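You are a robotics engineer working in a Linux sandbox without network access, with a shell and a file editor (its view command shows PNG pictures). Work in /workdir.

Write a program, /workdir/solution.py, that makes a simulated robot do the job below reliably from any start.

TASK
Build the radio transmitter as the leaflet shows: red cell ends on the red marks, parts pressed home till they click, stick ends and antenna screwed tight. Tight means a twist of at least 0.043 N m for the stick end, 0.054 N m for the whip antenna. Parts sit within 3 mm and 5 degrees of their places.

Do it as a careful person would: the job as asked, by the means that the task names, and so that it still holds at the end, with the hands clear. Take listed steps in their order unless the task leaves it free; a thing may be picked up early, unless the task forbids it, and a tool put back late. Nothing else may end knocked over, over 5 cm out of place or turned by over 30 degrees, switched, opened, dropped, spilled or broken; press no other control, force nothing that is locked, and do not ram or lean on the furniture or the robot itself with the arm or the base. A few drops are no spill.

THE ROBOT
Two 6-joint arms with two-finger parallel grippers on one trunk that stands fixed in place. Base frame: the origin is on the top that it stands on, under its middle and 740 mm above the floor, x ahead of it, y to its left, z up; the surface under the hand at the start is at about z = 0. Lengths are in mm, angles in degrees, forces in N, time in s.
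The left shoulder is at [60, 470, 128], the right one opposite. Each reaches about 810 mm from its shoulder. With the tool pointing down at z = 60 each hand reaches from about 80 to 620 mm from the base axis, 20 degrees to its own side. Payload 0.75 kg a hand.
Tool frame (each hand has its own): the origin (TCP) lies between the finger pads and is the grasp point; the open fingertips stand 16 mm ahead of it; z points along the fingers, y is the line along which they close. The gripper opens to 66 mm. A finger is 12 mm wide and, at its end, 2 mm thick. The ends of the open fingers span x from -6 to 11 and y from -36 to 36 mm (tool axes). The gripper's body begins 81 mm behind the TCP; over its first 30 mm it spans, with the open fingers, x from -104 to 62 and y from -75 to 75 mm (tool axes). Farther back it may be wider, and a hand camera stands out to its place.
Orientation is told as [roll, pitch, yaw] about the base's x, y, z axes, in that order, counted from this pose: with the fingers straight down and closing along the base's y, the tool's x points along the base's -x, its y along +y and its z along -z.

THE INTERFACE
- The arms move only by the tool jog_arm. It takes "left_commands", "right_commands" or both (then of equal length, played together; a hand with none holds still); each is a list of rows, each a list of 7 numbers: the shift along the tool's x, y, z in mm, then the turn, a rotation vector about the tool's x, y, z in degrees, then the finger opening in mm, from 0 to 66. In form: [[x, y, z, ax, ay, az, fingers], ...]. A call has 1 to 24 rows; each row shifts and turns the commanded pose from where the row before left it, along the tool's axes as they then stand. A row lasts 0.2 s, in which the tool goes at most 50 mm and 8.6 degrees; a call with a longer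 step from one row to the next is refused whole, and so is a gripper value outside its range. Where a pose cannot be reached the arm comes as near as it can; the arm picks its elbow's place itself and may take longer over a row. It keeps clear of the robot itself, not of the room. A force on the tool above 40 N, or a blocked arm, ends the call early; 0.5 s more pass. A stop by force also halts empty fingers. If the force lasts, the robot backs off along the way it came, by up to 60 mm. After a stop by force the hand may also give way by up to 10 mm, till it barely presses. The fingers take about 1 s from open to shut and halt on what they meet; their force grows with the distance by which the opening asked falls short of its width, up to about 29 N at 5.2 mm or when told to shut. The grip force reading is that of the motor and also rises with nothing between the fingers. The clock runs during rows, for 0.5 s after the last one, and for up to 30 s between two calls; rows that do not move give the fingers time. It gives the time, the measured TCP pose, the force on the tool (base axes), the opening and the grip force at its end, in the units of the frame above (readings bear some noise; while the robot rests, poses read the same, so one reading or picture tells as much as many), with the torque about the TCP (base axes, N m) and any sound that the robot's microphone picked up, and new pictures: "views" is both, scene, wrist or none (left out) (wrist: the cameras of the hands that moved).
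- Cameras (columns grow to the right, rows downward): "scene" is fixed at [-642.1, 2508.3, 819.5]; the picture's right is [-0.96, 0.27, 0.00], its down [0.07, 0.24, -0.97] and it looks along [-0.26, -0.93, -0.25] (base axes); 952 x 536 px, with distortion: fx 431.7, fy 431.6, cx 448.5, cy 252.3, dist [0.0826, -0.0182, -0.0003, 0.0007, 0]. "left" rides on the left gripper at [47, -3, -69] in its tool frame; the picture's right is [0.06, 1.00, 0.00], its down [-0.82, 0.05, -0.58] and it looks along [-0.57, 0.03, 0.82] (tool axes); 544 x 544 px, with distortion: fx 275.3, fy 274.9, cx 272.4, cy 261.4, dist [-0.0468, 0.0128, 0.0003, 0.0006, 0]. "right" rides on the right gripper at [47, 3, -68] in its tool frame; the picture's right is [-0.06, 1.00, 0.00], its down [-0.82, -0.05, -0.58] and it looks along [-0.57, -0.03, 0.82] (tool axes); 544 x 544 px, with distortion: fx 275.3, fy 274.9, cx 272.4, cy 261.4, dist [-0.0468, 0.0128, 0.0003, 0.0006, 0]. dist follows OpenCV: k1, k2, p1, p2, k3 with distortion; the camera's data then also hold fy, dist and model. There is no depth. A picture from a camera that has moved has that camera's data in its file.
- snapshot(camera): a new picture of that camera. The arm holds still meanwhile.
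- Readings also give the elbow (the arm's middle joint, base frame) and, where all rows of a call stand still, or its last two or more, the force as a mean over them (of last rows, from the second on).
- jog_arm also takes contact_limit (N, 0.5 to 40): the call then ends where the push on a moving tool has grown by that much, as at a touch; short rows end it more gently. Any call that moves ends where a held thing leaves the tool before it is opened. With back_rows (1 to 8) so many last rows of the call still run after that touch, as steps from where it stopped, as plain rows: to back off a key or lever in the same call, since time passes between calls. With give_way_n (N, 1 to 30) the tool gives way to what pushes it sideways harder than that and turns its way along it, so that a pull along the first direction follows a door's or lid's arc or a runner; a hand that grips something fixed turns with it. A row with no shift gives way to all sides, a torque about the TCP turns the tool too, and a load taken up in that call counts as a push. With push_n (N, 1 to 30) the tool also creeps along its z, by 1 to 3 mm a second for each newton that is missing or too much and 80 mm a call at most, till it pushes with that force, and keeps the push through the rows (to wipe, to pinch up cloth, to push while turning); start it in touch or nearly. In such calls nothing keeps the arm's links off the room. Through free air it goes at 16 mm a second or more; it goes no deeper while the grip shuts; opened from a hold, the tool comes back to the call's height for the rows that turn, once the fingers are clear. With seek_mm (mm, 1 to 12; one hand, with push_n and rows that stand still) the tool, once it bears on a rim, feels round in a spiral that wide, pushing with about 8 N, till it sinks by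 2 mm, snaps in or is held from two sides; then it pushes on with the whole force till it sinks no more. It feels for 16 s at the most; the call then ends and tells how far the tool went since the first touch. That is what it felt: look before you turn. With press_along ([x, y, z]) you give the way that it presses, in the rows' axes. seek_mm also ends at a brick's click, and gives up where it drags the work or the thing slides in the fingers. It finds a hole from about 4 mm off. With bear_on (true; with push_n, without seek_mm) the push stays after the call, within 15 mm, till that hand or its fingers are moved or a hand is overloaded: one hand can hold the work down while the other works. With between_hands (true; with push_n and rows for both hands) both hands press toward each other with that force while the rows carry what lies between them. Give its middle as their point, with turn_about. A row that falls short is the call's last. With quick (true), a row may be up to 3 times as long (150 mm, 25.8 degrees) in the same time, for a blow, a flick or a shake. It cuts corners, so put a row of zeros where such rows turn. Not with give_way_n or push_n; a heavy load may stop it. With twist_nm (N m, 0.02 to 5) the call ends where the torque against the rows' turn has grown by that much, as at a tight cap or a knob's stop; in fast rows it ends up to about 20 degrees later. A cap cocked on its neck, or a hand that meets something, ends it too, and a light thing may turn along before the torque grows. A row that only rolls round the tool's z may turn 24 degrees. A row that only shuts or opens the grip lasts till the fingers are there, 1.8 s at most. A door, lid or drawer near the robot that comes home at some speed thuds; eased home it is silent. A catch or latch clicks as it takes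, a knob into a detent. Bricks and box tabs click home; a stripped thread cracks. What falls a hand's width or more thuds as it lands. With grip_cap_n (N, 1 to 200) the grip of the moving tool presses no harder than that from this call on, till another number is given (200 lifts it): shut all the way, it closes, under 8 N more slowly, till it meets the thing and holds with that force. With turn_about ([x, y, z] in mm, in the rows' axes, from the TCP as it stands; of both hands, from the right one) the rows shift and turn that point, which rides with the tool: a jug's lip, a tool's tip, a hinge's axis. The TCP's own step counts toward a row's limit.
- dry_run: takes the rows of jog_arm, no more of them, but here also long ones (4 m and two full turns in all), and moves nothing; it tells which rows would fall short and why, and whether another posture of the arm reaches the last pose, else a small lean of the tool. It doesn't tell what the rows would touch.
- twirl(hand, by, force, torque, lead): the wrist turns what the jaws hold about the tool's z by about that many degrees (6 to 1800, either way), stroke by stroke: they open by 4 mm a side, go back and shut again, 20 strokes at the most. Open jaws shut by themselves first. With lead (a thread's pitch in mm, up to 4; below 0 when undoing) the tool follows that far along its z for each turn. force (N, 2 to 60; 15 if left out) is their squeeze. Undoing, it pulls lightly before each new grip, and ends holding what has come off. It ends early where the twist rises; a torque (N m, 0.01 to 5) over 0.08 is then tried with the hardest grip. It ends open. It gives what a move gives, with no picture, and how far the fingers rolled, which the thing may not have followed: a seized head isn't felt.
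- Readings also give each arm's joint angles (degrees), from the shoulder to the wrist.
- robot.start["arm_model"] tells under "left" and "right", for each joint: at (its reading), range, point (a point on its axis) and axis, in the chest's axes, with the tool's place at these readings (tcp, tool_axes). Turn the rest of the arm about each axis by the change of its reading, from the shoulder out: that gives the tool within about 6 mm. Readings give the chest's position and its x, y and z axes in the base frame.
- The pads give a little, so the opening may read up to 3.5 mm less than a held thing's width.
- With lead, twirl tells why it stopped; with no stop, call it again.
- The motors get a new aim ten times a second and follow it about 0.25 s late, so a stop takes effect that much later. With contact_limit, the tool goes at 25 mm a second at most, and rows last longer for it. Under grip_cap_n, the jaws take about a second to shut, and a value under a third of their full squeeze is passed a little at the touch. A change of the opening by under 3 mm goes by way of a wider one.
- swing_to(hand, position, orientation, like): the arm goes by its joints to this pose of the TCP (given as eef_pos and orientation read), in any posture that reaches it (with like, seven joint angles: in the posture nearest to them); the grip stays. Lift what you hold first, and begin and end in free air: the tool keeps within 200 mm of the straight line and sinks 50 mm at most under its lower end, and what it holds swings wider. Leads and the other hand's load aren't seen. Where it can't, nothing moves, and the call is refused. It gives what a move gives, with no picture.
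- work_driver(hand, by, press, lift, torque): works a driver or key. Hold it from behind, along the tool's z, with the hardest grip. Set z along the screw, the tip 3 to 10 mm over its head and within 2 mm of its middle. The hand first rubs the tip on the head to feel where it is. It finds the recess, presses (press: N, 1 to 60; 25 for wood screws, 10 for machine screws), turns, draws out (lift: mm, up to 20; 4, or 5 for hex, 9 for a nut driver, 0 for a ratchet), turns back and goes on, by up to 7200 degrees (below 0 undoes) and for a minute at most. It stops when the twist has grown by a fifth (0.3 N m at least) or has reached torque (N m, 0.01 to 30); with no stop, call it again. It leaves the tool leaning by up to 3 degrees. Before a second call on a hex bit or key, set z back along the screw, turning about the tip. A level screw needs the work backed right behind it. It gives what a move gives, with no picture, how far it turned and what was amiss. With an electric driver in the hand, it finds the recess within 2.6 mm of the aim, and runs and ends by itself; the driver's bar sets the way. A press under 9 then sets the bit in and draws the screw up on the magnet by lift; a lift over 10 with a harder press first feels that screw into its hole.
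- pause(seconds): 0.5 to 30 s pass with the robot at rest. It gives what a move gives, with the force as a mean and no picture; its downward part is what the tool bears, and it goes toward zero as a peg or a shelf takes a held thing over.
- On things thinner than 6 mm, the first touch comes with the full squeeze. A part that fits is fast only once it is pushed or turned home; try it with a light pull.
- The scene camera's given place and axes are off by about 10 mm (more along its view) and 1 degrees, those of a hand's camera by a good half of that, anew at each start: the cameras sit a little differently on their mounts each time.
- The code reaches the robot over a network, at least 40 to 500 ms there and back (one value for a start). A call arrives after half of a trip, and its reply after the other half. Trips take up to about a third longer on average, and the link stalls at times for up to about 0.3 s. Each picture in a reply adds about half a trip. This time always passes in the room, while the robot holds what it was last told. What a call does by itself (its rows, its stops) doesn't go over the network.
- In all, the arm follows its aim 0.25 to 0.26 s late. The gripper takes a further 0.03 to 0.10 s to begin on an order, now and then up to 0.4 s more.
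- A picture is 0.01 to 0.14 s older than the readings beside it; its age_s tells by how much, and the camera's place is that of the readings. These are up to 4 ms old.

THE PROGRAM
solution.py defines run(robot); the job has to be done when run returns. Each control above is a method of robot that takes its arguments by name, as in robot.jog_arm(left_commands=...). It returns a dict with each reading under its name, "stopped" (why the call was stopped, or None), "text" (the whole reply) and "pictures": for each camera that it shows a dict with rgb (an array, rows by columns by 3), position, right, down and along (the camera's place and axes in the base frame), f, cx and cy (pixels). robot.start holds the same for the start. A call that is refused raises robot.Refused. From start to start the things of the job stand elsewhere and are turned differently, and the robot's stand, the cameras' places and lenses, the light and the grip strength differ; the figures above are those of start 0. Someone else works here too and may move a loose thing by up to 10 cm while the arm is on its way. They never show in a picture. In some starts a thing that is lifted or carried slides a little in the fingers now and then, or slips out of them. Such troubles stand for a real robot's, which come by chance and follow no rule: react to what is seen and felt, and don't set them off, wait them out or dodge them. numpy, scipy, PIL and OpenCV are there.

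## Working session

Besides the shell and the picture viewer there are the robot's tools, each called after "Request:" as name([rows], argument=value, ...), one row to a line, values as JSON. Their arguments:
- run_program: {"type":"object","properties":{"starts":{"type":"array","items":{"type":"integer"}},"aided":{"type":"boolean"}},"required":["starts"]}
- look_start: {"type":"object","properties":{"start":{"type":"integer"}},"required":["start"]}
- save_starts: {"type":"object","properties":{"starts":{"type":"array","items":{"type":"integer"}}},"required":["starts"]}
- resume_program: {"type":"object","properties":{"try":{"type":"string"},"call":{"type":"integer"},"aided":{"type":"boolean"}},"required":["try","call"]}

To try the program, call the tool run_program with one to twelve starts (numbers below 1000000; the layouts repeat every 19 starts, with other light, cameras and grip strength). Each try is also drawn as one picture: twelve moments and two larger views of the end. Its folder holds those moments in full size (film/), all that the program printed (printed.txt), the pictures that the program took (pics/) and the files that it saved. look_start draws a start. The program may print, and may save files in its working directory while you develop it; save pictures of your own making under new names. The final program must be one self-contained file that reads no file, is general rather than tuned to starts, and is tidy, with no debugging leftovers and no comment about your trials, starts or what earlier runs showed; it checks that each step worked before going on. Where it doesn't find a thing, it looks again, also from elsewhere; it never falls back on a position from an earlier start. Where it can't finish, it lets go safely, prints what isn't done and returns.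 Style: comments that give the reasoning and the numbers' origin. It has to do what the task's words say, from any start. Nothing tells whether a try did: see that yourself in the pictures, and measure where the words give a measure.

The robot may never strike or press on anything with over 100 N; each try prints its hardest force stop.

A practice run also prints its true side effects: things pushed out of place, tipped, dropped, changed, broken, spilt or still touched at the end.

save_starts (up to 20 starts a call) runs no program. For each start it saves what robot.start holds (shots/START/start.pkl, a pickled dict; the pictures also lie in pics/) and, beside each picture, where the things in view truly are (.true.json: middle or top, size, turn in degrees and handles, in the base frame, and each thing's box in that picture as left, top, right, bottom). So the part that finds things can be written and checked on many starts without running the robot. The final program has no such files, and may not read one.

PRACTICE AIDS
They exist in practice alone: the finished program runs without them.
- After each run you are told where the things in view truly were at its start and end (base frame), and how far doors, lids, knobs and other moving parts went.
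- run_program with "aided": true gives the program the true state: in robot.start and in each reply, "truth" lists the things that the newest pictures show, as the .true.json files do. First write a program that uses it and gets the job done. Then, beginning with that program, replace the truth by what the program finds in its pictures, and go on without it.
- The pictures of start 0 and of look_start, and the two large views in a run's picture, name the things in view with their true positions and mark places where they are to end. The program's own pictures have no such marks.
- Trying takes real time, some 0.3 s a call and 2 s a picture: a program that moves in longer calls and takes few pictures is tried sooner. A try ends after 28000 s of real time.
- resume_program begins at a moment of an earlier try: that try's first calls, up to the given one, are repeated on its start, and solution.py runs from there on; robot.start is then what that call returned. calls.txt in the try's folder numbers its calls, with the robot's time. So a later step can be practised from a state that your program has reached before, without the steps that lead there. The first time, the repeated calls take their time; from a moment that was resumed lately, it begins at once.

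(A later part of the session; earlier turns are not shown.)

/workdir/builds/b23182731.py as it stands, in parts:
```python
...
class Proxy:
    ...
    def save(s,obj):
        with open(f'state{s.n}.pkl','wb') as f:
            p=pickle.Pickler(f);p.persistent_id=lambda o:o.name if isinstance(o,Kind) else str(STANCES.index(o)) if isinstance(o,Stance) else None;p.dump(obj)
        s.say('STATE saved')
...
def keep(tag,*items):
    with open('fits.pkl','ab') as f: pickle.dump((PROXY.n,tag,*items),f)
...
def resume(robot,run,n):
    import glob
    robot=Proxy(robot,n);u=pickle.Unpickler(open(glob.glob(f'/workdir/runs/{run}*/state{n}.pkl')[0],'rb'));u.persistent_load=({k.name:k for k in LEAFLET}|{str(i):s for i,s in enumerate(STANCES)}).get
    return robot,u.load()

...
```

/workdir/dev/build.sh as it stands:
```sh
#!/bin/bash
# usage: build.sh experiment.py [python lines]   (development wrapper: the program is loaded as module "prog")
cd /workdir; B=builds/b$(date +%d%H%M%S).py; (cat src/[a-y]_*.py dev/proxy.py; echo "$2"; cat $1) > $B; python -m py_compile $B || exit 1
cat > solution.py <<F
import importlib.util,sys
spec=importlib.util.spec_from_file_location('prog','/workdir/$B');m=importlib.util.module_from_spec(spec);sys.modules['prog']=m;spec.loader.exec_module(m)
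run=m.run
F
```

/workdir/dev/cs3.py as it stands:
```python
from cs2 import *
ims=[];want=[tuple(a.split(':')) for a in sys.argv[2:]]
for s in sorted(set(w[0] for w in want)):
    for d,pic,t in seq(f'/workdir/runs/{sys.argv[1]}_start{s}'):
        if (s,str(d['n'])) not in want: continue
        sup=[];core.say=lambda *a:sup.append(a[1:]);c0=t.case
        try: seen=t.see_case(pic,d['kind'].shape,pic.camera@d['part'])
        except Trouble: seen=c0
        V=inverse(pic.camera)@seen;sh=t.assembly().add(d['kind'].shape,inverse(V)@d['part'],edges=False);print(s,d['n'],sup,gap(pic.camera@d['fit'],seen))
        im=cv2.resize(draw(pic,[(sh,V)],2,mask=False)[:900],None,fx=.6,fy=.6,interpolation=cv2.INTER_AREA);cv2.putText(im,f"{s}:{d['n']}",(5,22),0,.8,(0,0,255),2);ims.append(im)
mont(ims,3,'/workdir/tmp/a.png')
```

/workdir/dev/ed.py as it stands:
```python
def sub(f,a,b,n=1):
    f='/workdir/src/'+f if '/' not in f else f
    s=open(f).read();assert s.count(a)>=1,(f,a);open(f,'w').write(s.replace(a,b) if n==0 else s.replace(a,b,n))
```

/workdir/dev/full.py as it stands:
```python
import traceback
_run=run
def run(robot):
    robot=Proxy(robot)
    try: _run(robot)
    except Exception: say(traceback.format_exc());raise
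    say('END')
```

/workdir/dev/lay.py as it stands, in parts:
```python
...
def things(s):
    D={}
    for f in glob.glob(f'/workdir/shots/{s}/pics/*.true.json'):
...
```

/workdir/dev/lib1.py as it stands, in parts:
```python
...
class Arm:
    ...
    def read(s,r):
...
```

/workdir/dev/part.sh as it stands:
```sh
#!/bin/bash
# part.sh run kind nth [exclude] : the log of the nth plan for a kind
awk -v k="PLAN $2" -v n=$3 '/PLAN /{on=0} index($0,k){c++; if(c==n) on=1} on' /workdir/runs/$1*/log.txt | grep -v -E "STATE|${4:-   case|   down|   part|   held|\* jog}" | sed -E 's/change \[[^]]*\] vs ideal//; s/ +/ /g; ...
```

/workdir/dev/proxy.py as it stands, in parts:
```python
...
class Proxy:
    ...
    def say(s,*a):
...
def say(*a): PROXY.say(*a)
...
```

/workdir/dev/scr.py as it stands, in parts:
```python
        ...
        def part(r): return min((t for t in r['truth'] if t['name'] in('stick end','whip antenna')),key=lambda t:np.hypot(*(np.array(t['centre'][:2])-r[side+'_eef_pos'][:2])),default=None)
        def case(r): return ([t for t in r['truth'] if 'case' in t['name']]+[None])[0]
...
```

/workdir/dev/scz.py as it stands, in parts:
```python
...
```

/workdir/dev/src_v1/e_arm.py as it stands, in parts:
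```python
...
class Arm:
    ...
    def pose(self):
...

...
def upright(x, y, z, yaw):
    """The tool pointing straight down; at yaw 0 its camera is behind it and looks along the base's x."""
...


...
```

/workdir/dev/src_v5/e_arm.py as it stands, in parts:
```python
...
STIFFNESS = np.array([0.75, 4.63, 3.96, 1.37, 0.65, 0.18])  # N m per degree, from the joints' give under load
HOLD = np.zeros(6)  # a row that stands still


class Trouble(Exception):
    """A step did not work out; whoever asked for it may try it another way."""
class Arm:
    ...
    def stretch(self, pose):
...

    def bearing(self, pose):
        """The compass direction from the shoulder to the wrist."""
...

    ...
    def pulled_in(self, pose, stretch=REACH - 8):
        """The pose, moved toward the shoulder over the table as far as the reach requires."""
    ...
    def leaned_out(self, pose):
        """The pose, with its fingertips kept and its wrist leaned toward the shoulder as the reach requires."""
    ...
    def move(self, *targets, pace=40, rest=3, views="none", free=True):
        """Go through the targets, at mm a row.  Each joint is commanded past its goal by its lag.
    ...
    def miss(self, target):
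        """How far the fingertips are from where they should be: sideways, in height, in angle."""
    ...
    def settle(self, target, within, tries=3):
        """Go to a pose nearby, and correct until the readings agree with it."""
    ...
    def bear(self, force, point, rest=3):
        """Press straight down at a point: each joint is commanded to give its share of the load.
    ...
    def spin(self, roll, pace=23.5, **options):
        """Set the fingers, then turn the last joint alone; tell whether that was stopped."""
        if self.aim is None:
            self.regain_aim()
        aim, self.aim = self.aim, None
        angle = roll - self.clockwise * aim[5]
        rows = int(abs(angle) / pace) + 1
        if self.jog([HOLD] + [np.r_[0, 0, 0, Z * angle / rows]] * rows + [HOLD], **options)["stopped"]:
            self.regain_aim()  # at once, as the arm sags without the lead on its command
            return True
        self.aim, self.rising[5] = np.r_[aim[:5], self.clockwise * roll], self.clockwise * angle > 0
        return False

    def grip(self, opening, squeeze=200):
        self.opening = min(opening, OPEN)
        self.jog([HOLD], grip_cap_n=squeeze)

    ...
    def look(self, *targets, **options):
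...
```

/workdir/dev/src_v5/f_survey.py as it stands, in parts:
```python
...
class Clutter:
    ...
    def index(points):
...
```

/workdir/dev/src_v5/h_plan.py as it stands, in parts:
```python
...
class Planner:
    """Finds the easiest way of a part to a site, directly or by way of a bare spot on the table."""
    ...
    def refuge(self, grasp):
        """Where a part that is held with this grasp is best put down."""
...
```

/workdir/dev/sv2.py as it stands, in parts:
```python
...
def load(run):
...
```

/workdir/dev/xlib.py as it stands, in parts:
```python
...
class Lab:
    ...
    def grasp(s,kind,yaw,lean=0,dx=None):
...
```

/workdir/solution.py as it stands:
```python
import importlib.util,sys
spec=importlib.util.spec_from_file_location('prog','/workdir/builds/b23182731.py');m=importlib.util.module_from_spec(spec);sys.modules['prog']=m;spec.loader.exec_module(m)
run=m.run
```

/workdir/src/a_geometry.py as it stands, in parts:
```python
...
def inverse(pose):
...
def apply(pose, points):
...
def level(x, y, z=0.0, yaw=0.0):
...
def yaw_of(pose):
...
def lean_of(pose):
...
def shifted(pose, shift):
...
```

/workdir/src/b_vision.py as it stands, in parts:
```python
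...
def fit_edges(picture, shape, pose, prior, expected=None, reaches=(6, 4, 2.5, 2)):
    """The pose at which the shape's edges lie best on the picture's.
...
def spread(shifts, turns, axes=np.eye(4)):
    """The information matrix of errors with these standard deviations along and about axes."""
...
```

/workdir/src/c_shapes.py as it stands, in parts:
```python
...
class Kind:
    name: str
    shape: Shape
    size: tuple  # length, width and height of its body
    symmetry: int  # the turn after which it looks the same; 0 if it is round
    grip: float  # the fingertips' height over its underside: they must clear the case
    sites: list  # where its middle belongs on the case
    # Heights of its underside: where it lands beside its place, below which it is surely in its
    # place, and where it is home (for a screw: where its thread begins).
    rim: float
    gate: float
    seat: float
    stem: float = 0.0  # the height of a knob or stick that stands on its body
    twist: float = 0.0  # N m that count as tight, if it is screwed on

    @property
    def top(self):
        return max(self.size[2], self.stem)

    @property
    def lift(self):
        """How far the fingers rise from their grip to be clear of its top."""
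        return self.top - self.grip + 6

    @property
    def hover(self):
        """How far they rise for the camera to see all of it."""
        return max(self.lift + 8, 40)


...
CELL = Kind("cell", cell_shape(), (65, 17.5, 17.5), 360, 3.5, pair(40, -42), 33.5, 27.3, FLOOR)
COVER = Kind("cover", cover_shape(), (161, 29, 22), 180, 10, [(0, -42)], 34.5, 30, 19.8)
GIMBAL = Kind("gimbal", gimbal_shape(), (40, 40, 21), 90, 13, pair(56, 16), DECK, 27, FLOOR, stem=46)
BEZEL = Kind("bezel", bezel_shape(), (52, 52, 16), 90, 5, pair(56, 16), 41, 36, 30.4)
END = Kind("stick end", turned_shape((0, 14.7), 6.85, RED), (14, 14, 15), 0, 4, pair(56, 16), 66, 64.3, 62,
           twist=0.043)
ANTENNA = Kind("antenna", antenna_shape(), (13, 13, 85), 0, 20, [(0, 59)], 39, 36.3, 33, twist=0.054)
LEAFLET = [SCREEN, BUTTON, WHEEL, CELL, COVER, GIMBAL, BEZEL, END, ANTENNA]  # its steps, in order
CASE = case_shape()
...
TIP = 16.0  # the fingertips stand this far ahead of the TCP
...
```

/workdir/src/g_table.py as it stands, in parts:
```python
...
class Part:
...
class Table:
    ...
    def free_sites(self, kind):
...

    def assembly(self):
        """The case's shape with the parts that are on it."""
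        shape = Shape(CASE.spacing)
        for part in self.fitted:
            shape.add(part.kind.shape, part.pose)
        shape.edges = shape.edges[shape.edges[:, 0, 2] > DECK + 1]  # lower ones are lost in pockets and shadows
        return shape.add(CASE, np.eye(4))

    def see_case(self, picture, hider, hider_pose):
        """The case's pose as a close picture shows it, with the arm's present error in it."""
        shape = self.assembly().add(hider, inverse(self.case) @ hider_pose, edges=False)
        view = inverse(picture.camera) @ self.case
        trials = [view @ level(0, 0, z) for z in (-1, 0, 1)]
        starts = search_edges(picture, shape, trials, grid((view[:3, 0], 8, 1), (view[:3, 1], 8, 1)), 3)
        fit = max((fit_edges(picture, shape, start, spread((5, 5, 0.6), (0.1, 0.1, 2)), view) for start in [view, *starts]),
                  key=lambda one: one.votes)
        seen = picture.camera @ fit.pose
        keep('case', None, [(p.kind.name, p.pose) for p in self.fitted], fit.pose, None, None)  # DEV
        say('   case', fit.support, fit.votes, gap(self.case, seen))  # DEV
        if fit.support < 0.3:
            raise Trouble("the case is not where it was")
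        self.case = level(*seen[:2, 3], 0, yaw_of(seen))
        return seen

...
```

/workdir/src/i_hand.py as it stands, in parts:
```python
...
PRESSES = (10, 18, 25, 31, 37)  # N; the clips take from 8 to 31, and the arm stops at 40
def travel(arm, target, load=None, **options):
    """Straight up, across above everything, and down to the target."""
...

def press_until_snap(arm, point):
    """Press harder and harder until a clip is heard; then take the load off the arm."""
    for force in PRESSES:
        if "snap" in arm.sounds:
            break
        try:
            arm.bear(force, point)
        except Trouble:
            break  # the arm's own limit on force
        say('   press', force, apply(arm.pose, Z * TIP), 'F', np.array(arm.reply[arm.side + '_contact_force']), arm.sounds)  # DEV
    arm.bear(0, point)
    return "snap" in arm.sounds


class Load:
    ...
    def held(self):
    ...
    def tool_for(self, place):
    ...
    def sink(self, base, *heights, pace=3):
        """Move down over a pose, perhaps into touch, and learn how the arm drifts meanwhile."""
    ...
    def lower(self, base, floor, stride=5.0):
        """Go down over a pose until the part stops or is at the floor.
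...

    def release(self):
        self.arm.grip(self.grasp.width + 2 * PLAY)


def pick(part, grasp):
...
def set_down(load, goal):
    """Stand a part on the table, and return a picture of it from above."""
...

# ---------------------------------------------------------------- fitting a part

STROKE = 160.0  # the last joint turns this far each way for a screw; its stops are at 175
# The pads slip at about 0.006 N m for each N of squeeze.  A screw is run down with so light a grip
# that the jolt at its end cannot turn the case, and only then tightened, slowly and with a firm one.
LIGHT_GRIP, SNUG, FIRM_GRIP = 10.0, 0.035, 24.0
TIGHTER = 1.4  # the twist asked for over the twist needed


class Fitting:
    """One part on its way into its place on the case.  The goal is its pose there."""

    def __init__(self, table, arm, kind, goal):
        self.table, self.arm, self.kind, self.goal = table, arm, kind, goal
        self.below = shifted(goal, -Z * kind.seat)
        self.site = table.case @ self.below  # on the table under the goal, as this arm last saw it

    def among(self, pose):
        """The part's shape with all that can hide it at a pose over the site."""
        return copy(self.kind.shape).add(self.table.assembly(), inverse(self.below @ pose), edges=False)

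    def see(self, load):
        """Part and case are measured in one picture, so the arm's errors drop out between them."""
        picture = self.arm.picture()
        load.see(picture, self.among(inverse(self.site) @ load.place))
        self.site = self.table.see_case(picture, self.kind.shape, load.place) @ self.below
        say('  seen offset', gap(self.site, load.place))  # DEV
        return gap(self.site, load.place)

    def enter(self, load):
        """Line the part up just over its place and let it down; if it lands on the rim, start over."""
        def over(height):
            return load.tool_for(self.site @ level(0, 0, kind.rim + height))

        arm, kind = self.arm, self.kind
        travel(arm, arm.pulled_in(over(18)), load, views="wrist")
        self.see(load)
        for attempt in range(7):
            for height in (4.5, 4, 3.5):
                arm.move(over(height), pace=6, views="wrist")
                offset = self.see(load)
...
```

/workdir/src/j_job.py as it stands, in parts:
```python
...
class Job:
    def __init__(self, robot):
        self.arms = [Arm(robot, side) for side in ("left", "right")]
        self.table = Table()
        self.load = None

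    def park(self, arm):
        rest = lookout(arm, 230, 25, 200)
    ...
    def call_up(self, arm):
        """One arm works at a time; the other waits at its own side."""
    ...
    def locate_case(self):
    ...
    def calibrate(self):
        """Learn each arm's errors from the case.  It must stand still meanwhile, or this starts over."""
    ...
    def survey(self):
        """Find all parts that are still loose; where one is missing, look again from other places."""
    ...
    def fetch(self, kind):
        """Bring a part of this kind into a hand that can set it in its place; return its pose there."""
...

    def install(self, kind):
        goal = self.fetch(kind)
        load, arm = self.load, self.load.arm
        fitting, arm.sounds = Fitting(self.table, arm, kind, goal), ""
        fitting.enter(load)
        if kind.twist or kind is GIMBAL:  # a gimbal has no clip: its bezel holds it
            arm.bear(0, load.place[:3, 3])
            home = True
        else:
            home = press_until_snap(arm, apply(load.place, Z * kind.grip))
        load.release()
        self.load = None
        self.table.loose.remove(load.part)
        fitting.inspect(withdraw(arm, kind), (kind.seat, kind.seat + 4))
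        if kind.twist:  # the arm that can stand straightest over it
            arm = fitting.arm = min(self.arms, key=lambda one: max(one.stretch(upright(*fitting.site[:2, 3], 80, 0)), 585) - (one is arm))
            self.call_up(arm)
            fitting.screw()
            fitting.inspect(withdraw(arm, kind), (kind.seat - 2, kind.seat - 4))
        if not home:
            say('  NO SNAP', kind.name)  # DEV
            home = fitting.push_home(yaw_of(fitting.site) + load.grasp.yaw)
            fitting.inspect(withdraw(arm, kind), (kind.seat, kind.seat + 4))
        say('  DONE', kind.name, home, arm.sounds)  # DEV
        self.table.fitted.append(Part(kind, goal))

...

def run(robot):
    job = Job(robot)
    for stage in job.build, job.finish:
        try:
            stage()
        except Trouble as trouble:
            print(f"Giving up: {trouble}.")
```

```bash
cd /workdir/dev && python - <<'E'
from ed import sub
s=open('/workdir/src/i_hand.py').read()
s=s[:s.index('# ---------------------------------------------------------------- fitting a part')]+'''# ---------------------------------------------------------------- fitting a part

STROKE = 160.0  # the last joint turns this far each way for a screw; its stops are at 175
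LEAD = 0.7  # mm that a screw sinks in one turn
# The pads slip at about 0.006 N m for each N of squeeze.  A screw is run down with so light a grip
# that an early end of its thread cannot turn the case; its last turn is slow, with the hardest grip.
LIGHT_GRIP, SNUG = 10.0, 0.035
TIGHTER = 1.4  # the twist asked for over the twist needed


class Fitting:
    """One part on its way into its place on the case.  The goal is its pose there."""

    def __init__(self, table, grasp, goal):
        self.table, self.grasp, self.arm, self.kind = table, grasp, grasp.arm, grasp.kind
        self.part = Part(self.kind, shifted(goal, -Z * self.kind.turns * LEAD))
        self.below = shifted(goal, -Z * self.kind.seat)
        self.site = table.case @ self.below  # on the table under the goal, as the arm last saw it
        self.free_turn = 360 * self.kind.turns - 100  # how far a screw surely still runs freely

    def among(self, pose):
        """The part's shape with all that can hide it at a pose over the site."""
        return copy(self.kind.shape).add(self.table.assembly(self.part), inverse(self.below @ pose), edges=False)

    def see_site(self, picture, pose):
        """Measure the site afresh, with the part at a pose in front of it."""
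        self.site = self.table.see_case(picture, self.part, pose) @ self.below

    def see(self, load):
        """Part and case are measured in one picture, so the arm's errors drop out between them."""
        picture = self.arm.picture()
        load.see(picture, self.among(inverse(self.site) @ load.place))
        self.see_site(picture, load.place)
        say('  seen offset', gap(self.site, load.place))  # DEV
        return gap(self.site, load.place)

    def enter(self, load):
        """Line the part up just over its place, let it down and press it; tell whether a clip took it.

        If it lands on the rim, it is lifted for a new try; and so it is, once, if its clip stays silent.
        """
        def over(height):
            return load.tool_for(self.site @ level(0, 0, kind.rim + height))

        arm, kind, pressed = self.arm, self.kind, False
        arm.sounds = ""
        travel(arm, arm.pulled_in(over(18)), load, views="wrist")
        self.see(load)
        for attempt in range(7):
            for height in (4.5, 4, 3.5):
                arm.move(over(height), pace=6, views="wrist")
                offset = self.see(load)
                if np.hypot(*offset[:2]) < 0.9 and abs(offset[5]) * kind.size[0] < 40:
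                    break
            load.sink(self.site, kind.rim + 2.5, kind.rim - 2.5, pace=2.5)
            load.lower(self.site, kind.seat)
            arm.look()
            offset = self.see(load)
            highest = offset[2] + np.radians(abs(offset[3:5])) @ kind.size[1::-1] / 2
            if highest < kind.gate or "snap" in arm.sounds:
                say('  ENTERED', kind.name, attempt, highest)  # DEV
                snapped = press_until_snap(arm, apply(load.place, Z * kind.grip), PRESSES if kind.clip else ())
                if snapped or pressed or not kind.clip:
                    return snapped
                pressed = True
            say('  BLOCKED', kind.name, highest)  # DEV
            arm.move(over(10), pace=6, free=False, rest=1)
        raise Trouble(f"the {kind.name} does not go into its place")

    def leave(self):
        """Let go, unless the fingers have shut beside the part, and rise clear of its top."""
        arm, kind = self.arm, self.kind
        if arm.opening == 0 and arm.width > 5:
            arm.grip(arm.width + 2 * PLAY + 1.5)
        rise = kind.rim + kind.top + 8 - apply(arm.pose, Z * TIP)[2]
        if rise > 0:
            arm.move(*(arm.leaned_out(shifted(arm.pose, Z * rise * share)) for share in (0.5, 1)), pace=9, rest=0)

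    def stance(self, tips):
        """The most upright pose in reach with the fingertips at a height over the site."""
        arm, place = self.arm, apply(self.site, Z * (tips + TIP))
        yaw = arm.bearing(upright(*place, 0)) + STROKE if self.kind.turns else yaw_of(self.site) + self.grasp.yaw
        return arm.leaned_out(upright(*place, yaw))

    def in_place(self):
        """Look from above whether the part has stayed in its place; if it seems not, look from higher up."""
        arm, kind = self.arm, self.kind
        self.site, arm.opening = self.table.case @ self.below, self.grasp.width + 2 * PLAY
        for higher in (0, 25):
            travel(arm, self.stance(kind.seat + kind.grip + kind.hover + higher), views="wrist")
            picture = arm.picture()
            self.see_site(picture, self.site @ level(0, 0, kind.seat))
            view, prior = inverse(picture.camera) @ self.site, spread((0.7, 0.7, 1.5), (1, 1, 1.5 if kind.symmetry else 0.1))
            fit = max((fit_edges(picture, self.among(level(0, 0, z)), view @ level(0, 0, z), prior, reaches=(3, 2, 2))
                       for z in kind.seat + np.array([-3, 0, 3])), key=lambda one: one.support)
            keep('left', None, kind.name, fit.pose, None, None)  # DEV
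            say('  LEFT AT', kind.name, fit.support, fit.votes, gap(view, fit.pose))  # DEV
            if fit.support > 0.45 and gap(view, fit.pose)[2] < kind.gate + 1:
                return True
        return False

    def push_home(self):
        """Press on the part's top with both fingertips, next to its edges and clear of any knob."""
        arm, kind = self.arm, self.kind
        arm.opening = 3 if kind is CELL else self.grasp.width - 6
        top = kind.gate + kind.size[2]
        arm.move(self.stance(top + 12), self.stance(top + 4), pace=8)
        arm.settle(self.stance(top + 4), (1, 2, 2))
        for tips in np.arange(top, top + kind.seat - kind.gate - 3, -3):
            arm.move(self.stance(tips), pace=3, free=False)
            if apply(arm.pose, Z * TIP)[2] > tips + 2:
                break
        if not press_until_snap(arm, apply(arm.pose, Z * TIP)):
            raise Trouble(f"the {kind.name} does not click home")

    def check_grip(self):
        if self.arm.width < self.kind.size[0] - 4:
            raise Trouble(f"the fingers have lost the {self.kind.name}")

    def tighten(self):
        """One slow stroke.  Tell how far it went before the twist rose; infinite if that never did.

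        The twist counts from the start of a call, so each call is preceded by a small turn back.
        """
        for roll in np.arange(-STROKE, STROKE - 60, 55):
            if roll > -STROKE:
                self.arm.spin(roll)
            stopped = self.arm.spin(roll + 64, 3, twist_nm=TIGHTER * self.kind.twist)
            say('  slow', stopped, self.arm.joints[5] * self.arm.clockwise + STROKE, self.arm.width, np.array(self.arm.reply[self.arm.side + '_ft_torque']), self.arm.sounds)  # DEV
            self.check_grip()
            if stopped:
                return self.arm.joints[5] * self.arm.clockwise + STROKE
        return np.inf

    def screw(self):
        """Come down round the part and turn it, stroke by stroke, till it is tight in two grips running."""
        arm, kind, turned = self.arm, self.kind, np.inf
        middle = kind.seat - kind.turns * LEAD / 2  # the pads are long enough for all of its way down
        tips = middle + min(kind.grip + 1, 7)  # on the antenna's thick foot, where the pads hold best
        arm.settle(self.stance(kind.seat + kind.grip + kind.hover), (2, 4, 2))
        arm.move(*(self.stance(height) for height in np.linspace(kind.seat + kind.top + 6, tips, 3)), pace=8)
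        for stroke in range(14):
            arm.opening, running = kind.size[0] + 2 * PLAY, self.free_turn > 2 * STROKE
            arm.spin(-STROKE, views="wrist")
            self.see_site(arm.picture(), self.site @ level(0, 0, middle))
            say('  centre', np.array(arm.miss(self.stance(tips))), lean_of(self.stance(tips)))  # DEV
            arm.settle(self.stance(tips), (1.2, 2.5, 1.5), 2)
            arm.grip(0, LIGHT_GRIP if running else HARDEST_GRIP)
            arm.bear(2, apply(arm.pose, Z * TIP), rest=0)  # so that the thread takes
            say('  gripped', arm.width, arm.reply[arm.side + '_gripper_force'], np.array(arm.miss(self.stance(tips))))  # DEV
            self.check_grip()
            if running:
                self.free_turn = 0 if arm.spin(STROKE, 16, twist_nm=SNUG) else self.free_turn - 2 * STROKE
                say('  stroke', stroke, self.free_turn, arm.joints[5] * arm.clockwise + STROKE, arm.width, np.array(arm.reply[arm.side + '_ft_torque']), arm.sounds)  # DEV
                self.check_grip()
            else:
                before, turned = turned, self.tighten()
                if before < np.inf and turned < 35:  # the arm and the pads give some 20 degrees
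                    say('  TIGHT', stroke)  # DEV
                    return
        raise Trouble(f"the {kind.name} does not get tight")
'''
open('/workdir/src/i_hand.py','w').write(s)
sub('i_hand.py','''def press_until_snap(arm, point):''','''def press_until_snap(arm, point, forces=PRESSES):''')
sub('i_hand.py','for force in PRESSES:','for force in forces:')
sub('i_hand.py','''
    def release(self):
        self.arm.grip(self.grasp.width + 2 * PLAY)
''','')
sub('i_hand.py','    load.release()\n','    arm.grip(load.grasp.width + 2 * PLAY)\n')
sub('i_hand.py','arm.grip(arm.width + 2 * PLAY + 1.5)','arm.grip(self.grasp.width + 2 * PLAY)')
sub('e_arm.py','def grip(self, opening, squeeze=200):','def grip(self, opening, squeeze=HARDEST_GRIP):')
sub('e_arm.py','HOLD = np.zeros(6)  # a row that stands still\n','HOLD = np.zeros(6)  # a row that stands still\nHARDEST_GRIP = 200  # as a cap on the grip, this lifts it\n')
sub('c_shapes.py','''    twist: float = 0.0  # N m that count as tight, if it is screwed on
''','''    clip: bool = True  # whether it clicks home; a gimbal is held by its bezel instead
    turns: int = 0  # of its thread, if it is screwed on
    twist: float = 0.0  # N m that count as tight
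''')
sub('c_shapes.py','FLOOR, stem=46)','FLOOR, stem=46, clip=False)')
sub('c_shapes.py','''66, 64.3, 62,
           twist=0.043)''','''66, 64.3, 62.3,
           clip=False, turns=6, twist=0.043)''')
sub('c_shapes.py','39, 36.3, 33, twist=0.054)','''39, 36.3, 33,
               clip=False, turns=4, twist=0.054)''')
sub('g_table.py','''    def assembly(self):''','''    def assembly(self, without=None):''')
sub('g_table.py','''            shape.add(part.kind.shape, part.pose)
''','''            if part is not without:
                shape.add(part.kind.shape, part.pose)
''')
sub('g_table.py','''    def see_case(self, picture, hider, hider_pose):
        """The case's pose as a close picture shows it, with the arm's present error in it."""
        shape = self.assembly().add(hider, inverse(self.case) @ hider_pose, edges=False)''','''    def see_case(self, picture, part, pose):
        """The case's pose as a close picture shows it, with the arm's present error in it.

        The part that is being fitted, at the given pose, only hides things.
        """
        shape = self.assembly(part).add(part.kind.shape, inverse(self.case) @ pose, edges=False)''')
sub('g_table.py',"for p in self.fitted], fit.pose, None, None)  # DEV","for p in self.fitted if p is not part], fit.pose, None, None)  # DEV")
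s=open('/workdir/src/j_job.py').read()
a,b=s.index('    def install(self, kind):'),s.index('def run(robot):')
s=s[:a]+'''    def place(self, kind):
        """Fetch a part and leave it in its place; tell whether a clip has taken it."""
        goal = self.fetch(kind)
        fitting = Fitting(self.table, self.load.grasp, goal)
        snapped = fitting.enter(self.load)
        self.table.loose.remove(self.load.part)
        self.table.fitted.append(fitting.part)
        self.load, self.fitting = None, None if snapped else fitting
        fitting.leave()

    def secure(self):
        """See that a part which no clip has taken is in its place, and make it fast."""
        fitting, kind = self.fitting, self.fitting.kind
        if kind.turns:  # the arm that can stand straightest over it
            over = upright(*fitting.site[:2, 3], 80, 0)
            fitting.arm = min(self.arms, key=lambda arm: (max(arm.stretch(over), 586), arm is not fitting.arm))
        self.call_up(fitting.arm)
        if not fitting.in_place():
            self.table.fitted.remove(fitting.part)
            self.fitting = None
            raise Trouble(f"the {kind.name} has not stayed in its place")
        if kind.turns:
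            fitting.screw()
        elif kind.clip:
            say('  NO SNAP', kind.name)  # DEV
            fitting.push_home()
        fitting.leave()
        self.fitting = None

    def free_hands(self):
        load, self.load = self.load, None
        if load and load.held():
            set_down(load, Planner(self.table, self.arms, load.part, load.kind.sites[0]).refuge(load.grasp))
        if self.fitting:
            self.fitting.leave()

    def build(self):
        self.calibrate()
        self.survey()
        self.assemble()  # DEV

    def assemble(self):  # DEV
        for kind in LEAFLET:
            failures = 0
            while self.fitting or self.table.free_sites(kind):
                PROXY.save(self)  # DEV
                try:
                    self.secure() if self.fitting else self.place(kind)
                except Trouble as trouble:
                    print(f"Trouble: {trouble}.")
                    say('TROUBLE', trouble)  # DEV
                    failures += 1
                    if failures > 5:
                        raise
                    # Things may have been moved or have fallen, so all is looked at afresh.
                    self.free_hands()
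                    self.locate_case()
                    self.survey()

    def finish(self):
        """Tell what is not done, and leave the hands empty and clear."""
        undone = [f"{kind.name} not fitted" for kind in LEAFLET for _ in self.table.free_sites(kind)]
        undone += [f"{self.fitting.kind.name} not fast"] if self.fitting else []
        print("Not done: " + ", ".join(undone) + "." if undone else "The transmitter is built.")
        self.free_hands()
        for arm in self.arms:
            arm.grip(max(arm.opening, arm.width + 2 * PLAY))
            self.park(arm)


'''+s[b:]
s=s.replace('''        self.load = None

    def park''','''        self.load = None  # the part that is in a hand
        self.fitting = None  # the part that is in its place but not yet fast

    def park''').replace('"""Fetch a part and leave it in its place; tell whether a clip has taken it."""','"""Fetch a part and leave it in its place."""')
open('/workdir/src/j_job.py','w').write(s)
sub('/workdir/dev/cs2.py',"t.see_case(pic,d['kind'].shape,","t.see_case(pic,Part(d['kind'],None),")
sub('/workdir/dev/cs3.py',"t.see_case(pic,d['kind'].shape,","t.see_case(pic,Part(d['kind'],None),")
E
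grep -n "STATE" ../runs/024_start51/log.txt | tail -12; grep -n -E "PLAN (stick|ant)" ../runs/024_start51/log.txt ../runs/024_start48/log.txt ../runs/024_start52/log.txt | cut -c1-120; ls ../runs/024_start48/state*; python -m pyflakes --version
```

```text
382:[310 1189s] STATE saved
406:[326 1240s] STATE saved
433:[348 1304s] STATE saved
464:[368 1393s] STATE saved
494:[389 1471s] STATE saved
564:[461 1792s] STATE saved
639:[528 2103s] STATE saved
688:[616 2505s] STATE saved
699:[665 2699s] STATE saved
705:[682 2763s] STATE saved
715:[719 2895s] STATE saved
724:[756 3039s] STATE saved
../runs/024_start51/log.txt:495:[389 1471s] PLAN stick end [ 465.28 -283.52] right 60 0 0.01  [56. 16.] 120.00
../runs/024_start51/log.txt:565:[461 1792s] PLAN stick end [429.84  56.06] left 330 0 0.01  [-56.  16.] 30.00
../runs/024_start51/log.txt:640:[528 2103s] PLAN antenna [ 487.05 -245.55] right 30 0 0.25  [ 0. 59.] 120.00
../runs/024_start51/log.txt:706:[682 2763s] PLAN antenna [416.39  14.37] left 180 10 3.92  [ 0. 59.] 90.00
../runs/024_start51/log.txt:716:[719 2895s] PLAN antenna [399.88 -35.41] right 180 0 12.38  [ 0. 59.] -30.00
../runs/024_start51/log.txt:725:[756 3039s] PLAN antenna [ 487.25 -245.59] right 30 0 0.09  [ 0. 59.] 120.00
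../runs/024_start48/log.txt:370:[306 1184s] PLAN stick end [ 441.98 -109.19] right 30 0 0.00  [56. 16.] 150.00
../runs/024_start48/log.txt:436:[379 1544s] PLAN stick end [ 545.27 -233.09] right 150 0 0.47  [56. 16.] 30.00
../runs/024_start48/log.txt:477:[414 1699s] PLAN stick end [ 437.23 -423.47] right 60 -20 6.17  [-56.  16.] 90.00
../runs/024_start48/log.txt:508:[613 2495s] PLAN stick end [ 462.48 -423.27] right 120 -20 4.69  [-56.  16.] 30.00
../runs/024_start52/log.txt:582:[269 1107s] PLAN stick end [492.35  35.47] left 330 -10 2.55  [56. 16.] 30.00
../runs/024_start52/log.txt:748:[350 1490s] PLAN stick end [ 629.63 -157.01] right 30 -20 11.00 relay [255.  15.] 30.00
../runs/024_start52/log.txt:773:[367 1544s] PLAN stick end [255.79  17.79] left 270 0 0.00  [-56.  16.] 90.00
../runs/024_start52/log.txt:922:[441 1863s] PLAN antenna [ 492.36 -135.67] right 30 0 9.21 relay [255.  15.] 30.00
../runs/024_start52/log.txt:946:[457 1906s] PLAN antenna [256.06  18.25] left 270 0 0.00  [ 0. 59.] 120.00
../runs/024_start48/state110.pkl
../runs/024_start48/state128.pkl
../runs/024_start48/state146.pkl
../runs/024_start48/state178.pkl
../runs/024_start48/state202.pkl
../runs/024_start48/state225.pkl
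../runs/024_start48/state243.pkl
../runs/024_start48/state264.pkl
../runs/024_start48/state289.pkl
../runs/024_start48/state306.pkl
../runs/024_start48/state379.pkl
../runs/024_start48/state414.pkl
../runs/024_start48/state45.pkl
../runs/024_start48/state466.pkl
../runs/024_start48/state515.pkl
../runs/024_start48/state564.pkl
../runs/024_start48/state613.pkl
../runs/024_start48/state68.pkl
../runs/024_start48/state88.pkl
python3.13: No module named pyflakes
```

```bash
cd /workdir/dev && python - <<'E'
from ed import sub
sub('e_arm.py','rows = int(abs(angle) / pace) + 1','rows = min(int(abs(angle) / pace) + 1, 22)')
s=open('/workdir/src/i_hand.py').read()
a,b=s.index('        for roll in np.arange(-STROKE'),s.index('    def screw(self)')
s=s[:a]+'''        arm = self.arm
        start = arm.clockwise * arm.joints[5]
        for onset in range(0, 250, 55):
            if onset:
                arm.spin(start + onset)
            stopped = arm.spin(start + onset + 64, 3, twist_nm=TIGHTER * self.kind.twist)
            say('  slow', stopped, arm.clockwise * arm.joints[5] - start, arm.width, np.array(arm.reply[arm.side + '_ft_torque']), arm.sounds)  # DEV
            self.check_grip()
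            if stopped:
                return arm.clockwise * arm.joints[5] - start
        return np.inf

'''+s[b:]
open('/workdir/src/i_hand.py','w').write(s)
E
cat > res.py <<'E'
import traceback
def run(robot):
    robot,job=resume(robot,RUN,CALL)
    if not hasattr(job,'fitting'): job.fitting=None
    for p in job.table.fitted: p.pose[2,3]=p.kind.seat-p.kind.turns*LEAD
    try:
        for stage in job.assemble,job.finish:
            try: stage()
            except Trouble as t: say('GIVING UP',t)
    except Exception: say(traceback.format_exc());raise
    say('END')
E
cat > mkres.sh <<'E'
#!/bin/bash
bash /workdir/dev/build.sh dev/${3:-res.py} "RUN,CALL='$1',$2"
E
bash mkres.sh 024_start51 389
```

```text
(no output)
```

Request:
resume_program(try="024_start51", call=389, aided=true)

```text
start 51: the program ran to its end; ended at 1413 s after 211 calls; force stops 0; side effects: none; picture: runs/025_start51/film.png
truly, at the start (base frame, mm): transmitter case middle [334.0, 0.0, 20.0], turned -90.0 degrees; stick gimbal middle [195.0, 112.0, 23.0], turned 162.0 degrees; stick gimbal middle [177.0, 33.0, 23.0], turned -155.0 degrees; screen module middle [452.0, 182.0, 11.0], turned 2.0 degrees; gimbal bezel middle [353.0, 162.0, 8.0], turned 158.0 degrees; stick end middle [469.0, -279.0, 8.0], turned 107.0 degrees; button module middle [463.0, 60.0, 14.0], turned -122.0 degrees; trim wheel middle [541.0, -364.0, 8.0], turned -151.0 degrees; round cell middle [355.0, -140.0, 9.0], turned 156.0 degrees; gimbal bezel middle [327.0, 243.0, 8.0], turned -76.0 degrees; stick end middle [429.0, 61.0, 8.0], turned -74.0 degrees; button module middle [434.0, -250.0, 14.0], turned 46.0 degrees; round cell middle [124.0, -121.0, 9.0], turned 66.0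 degrees; battery cover middle [473.0, -133.0, 11.0], turned -107.0 degrees; whip antenna middle [490.0, -240.0, 48.0], turned -90.0 degrees; flight controller middle [380.0, -330.0, 4.0], turned -102.0 degrees
truly, at the end (base frame, mm): transmitter case middle [324.0, -6.0, 20.0], turned -91.0 degrees; stick gimbal middle [335.0, 50.0, 43.0], turned -91.0 degrees; screen module middle [330.0, -6.0, 31.0], turned -92.0 degrees; gimbal bezel middle [335.0, 49.0, 38.0], turned 88.0 degrees; button module middle [379.0, 70.0, 33.0], turned -93.0 degrees; gimbal bezel middle [333.0, -63.0, 38.0], turned -91.0 degrees; stick end middle [335.0, 50.0, 66.0], turned -136.0 degrees; trim wheel middle [378.0, 34.0, 38.0], turned -95.0 degrees; battery cover middle [276.0, -5.0, 31.0], turned -91.0 degrees; whip antenna middle [377.0, -8.0, 73.0], turned -87.0 degrees; propeller tube middle [297.0, 425.0, 43.0], turned -90.0 degrees; field battery middle [225.0, 415.0, 28.0], turned -115.0 degrees; drone battery middle [290.0, -330.0, 11.0], turned -84.0 degrees; top deck middle [316.0, -410.0, 16.0], turned -90.0 degrees; cell checker middle [223.0, 488.0, 30.0], turned -90.0 degrees; field battery middle [295.0, 495.0, 28.0], turned -20.0 degrees
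The transmitter is built.
```

```bash
cd /workdir/dev && ./part.sh 025_start51 "stick end" 1 | tail -42;  ./part.sh 025_start51 "antenna" 1 | tail -36; python scz.py 025
```

```text
389 PLAN stick end [465.28 -283.52] right 60 0 0.01 [56. 16.] 120.00
399 seen offset [0.01 -0.07 84.21 0.41 -0.16 0.07]
400 seen offset [0.71 0.55 70.45 0.09 -0.15 -0.05]
401 sink to 63.50 [0.07 -0.07 62.23 0.08 -0.16 -0.01] F [0.3 0.3 3.1]
402 seen offset [0.04 0.16 62.17 0.09 -0.17 -0.09]
402 ENTERED stick end 0 62.20
407 LEFT AT stick end 0.74 25.26 [-0.88 -0.02 61.9 -0.2 -0.33 0. ]
409 centre [0.45 0.27 1.73] 0.00
412 gripped 13.30 7.70 [0.92 0. 0.14]
413 stroke 0 1740.00 319.70 12.90 [0.04 0.04 0.03] 
414 centre [0.84 1.01 1.3 ] 0.00
416 gripped 13.30 7.90 [1.35 2.07 1.85]
417 stroke 1 1420.00 319.84 12.90 [0.08 0.04 0.02] 
418 centre [1.75 2.01 1.67] 0.00
422 gripped 13.30 7.90 [0.47 0.08 0.27]
423 stroke 2 1100.00 319.73 12.90 [0.08 0. 0.01] 
424 centre [1.55 1.49 1.87] 0.00
428 gripped 13.30 8.20 [2.24 1.94 0.56]
429 stroke 3 780.00 319.29 12.90 [-0.08 0.04 0.06] 
430 centre [0.34 2.29 1.85] 0.00
433 gripped 12.90 7.90 [0.46 0.73 0.28]
434 stroke 4 460.00 319.63 12.90 [-0.11 -0.02 0.02] 
435 centre [1.06 0.91 1.82] 0.00
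438 gripped 13.30 8.20 [0.39 0.57 0.14]
439 stroke 5 140.00 319.33 12.90 [-0.06 0.03 -0.03] 
440 centre [1.62 1.58 2.21] 0.00
443 gripped 12.60 27.40 [0.77 1.47 0.19]
444 slow False 62.84 12.60 [0.07 -0.1 0.01] 
446 slow False 118.30 12.60 [-0.08 0.04 0.02] 
448 slow False 173.24 12.60 [0.08 -0.04 0.04] 
450 slow False 228.50 12.60 [-0.07 0.04 0.03] 
453 slow True 268.01 12.20 [-0.11 0.02 0. ] 
454 centre [1.25 1.43 1.27] 0.00
458 gripped 12.20 27.10 [0.55 0.28 0.39]
460 slow True 16.36 12.20 [-0.03 0.02 -0.04] 
460 TIGHT 7
534 PLAN antenna [487.05 -245.55] right 30 0 0.33 [0. 59.] 90.00
542 seen offset [-0.71 1.89 50.5 -0.32 0.38 -0.16]
543 seen offset [1.94 2.05 39.8 -0.17 -0.21 -0.3 ]
544 seen offset [1.55 0.46 42.09 0.08 -0.12 0.04]
545 seen offset [-0.43 1.28 42.82 0.3 -0.23 0.26]
546 sink to 36.50 [0.02 -0. 33.16 0.3 -0.01 0.17] F [2.2 3.2 6.2]
547 seen offset [0.19 0.19 33.46 0.49 -0.86 0.22]
547 ENTERED antenna 0 33.61
552 LEFT AT antenna 0.70 29.40 [-0.58 0.2 32.47 0.08 0.06 -0. ]
556 centre [2.85 0.1 1.28] 0.00
560 gripped 13.30 8.10 [0.75 0.7 0.37]
561 stroke 0 1020.00 320.25 12.90 [0.06 -0.02 -0.03] 
562 centre [0.68 2.58 1.38] 0.00
566 gripped 12.90 8.30 [1.72 0.76 0.56]
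567 stroke 1 700.00 319.85 12.90 [-0.09 0.01 0.03] 
568 centre [1.83 0.97 1.42] 0.00
571 gripped 12.90 8.60 [0.06 0.17 0.19]
572 stroke 2 380.00 319.78 12.90 [-0.09 0.1 -0.02] 
573 centre [0.45 1.04 1.47] 0.00
575 gripped 12.90 8.20 [0.78 1.08 1.46]
576 stroke 3 60.00 320.11 12.90 [-0.05 0.04 0.02] 
577 centre [0.14 1.65 1.42] 0.00
579 gripped 12.60 26.80 [0.14 1.65 1.51]
580 slow False 64.17 12.60 [0.12 -0.01 0.06] 
582 slow False 119.01 12.20 [0.11 0.02 0.05] 
584 slow False 173.98 12.20 [0.05 -0.04 0.02] 
587 slow True 184.98 12.20 [-0.11 -0.03 -0.05] 
588 centre [3.22 6.66 1.98] 0.00
592 gripped 12.20 27.30 [2.27 1.84 0.56]
594 slow True 1.70 12.20 [-0.13 0.04 -0.03] 
594 TIGHT 5
600 END

51r 65,65,64(-0) 64,63,63(-1) 65,65,65(-0) 65,63,63(2) 65,65,64(-0) 64,65,65(0) 67,67,67(-2) 67,67,67(0) 67,67,67(-5) 67,67,67(0) 67,67,67(-1) 65,65,65(1) 
51l 64,63,63(1) 63,65,64(-3) 63,63,64(-0) 63,63,62(1) 64,62,60(6) 65,67,67(0) 67,67,67(1) 67,68,67(0) 68,67,67(1) 67,67,67(-0) 67,67,67(2) 66,66,66(0) 
51r 38,38,38(-3) 39,39,39(1) 39,39,38(4) 40,40,40(0) 37,37,38(0) 37,38,37(0) 38,37,37(-0) 37,37,37(1) 40,40,40(1) 
```

```bash
cd /workdir && bash dev/build.sh dev/full.py
```

```text
(no output)
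```

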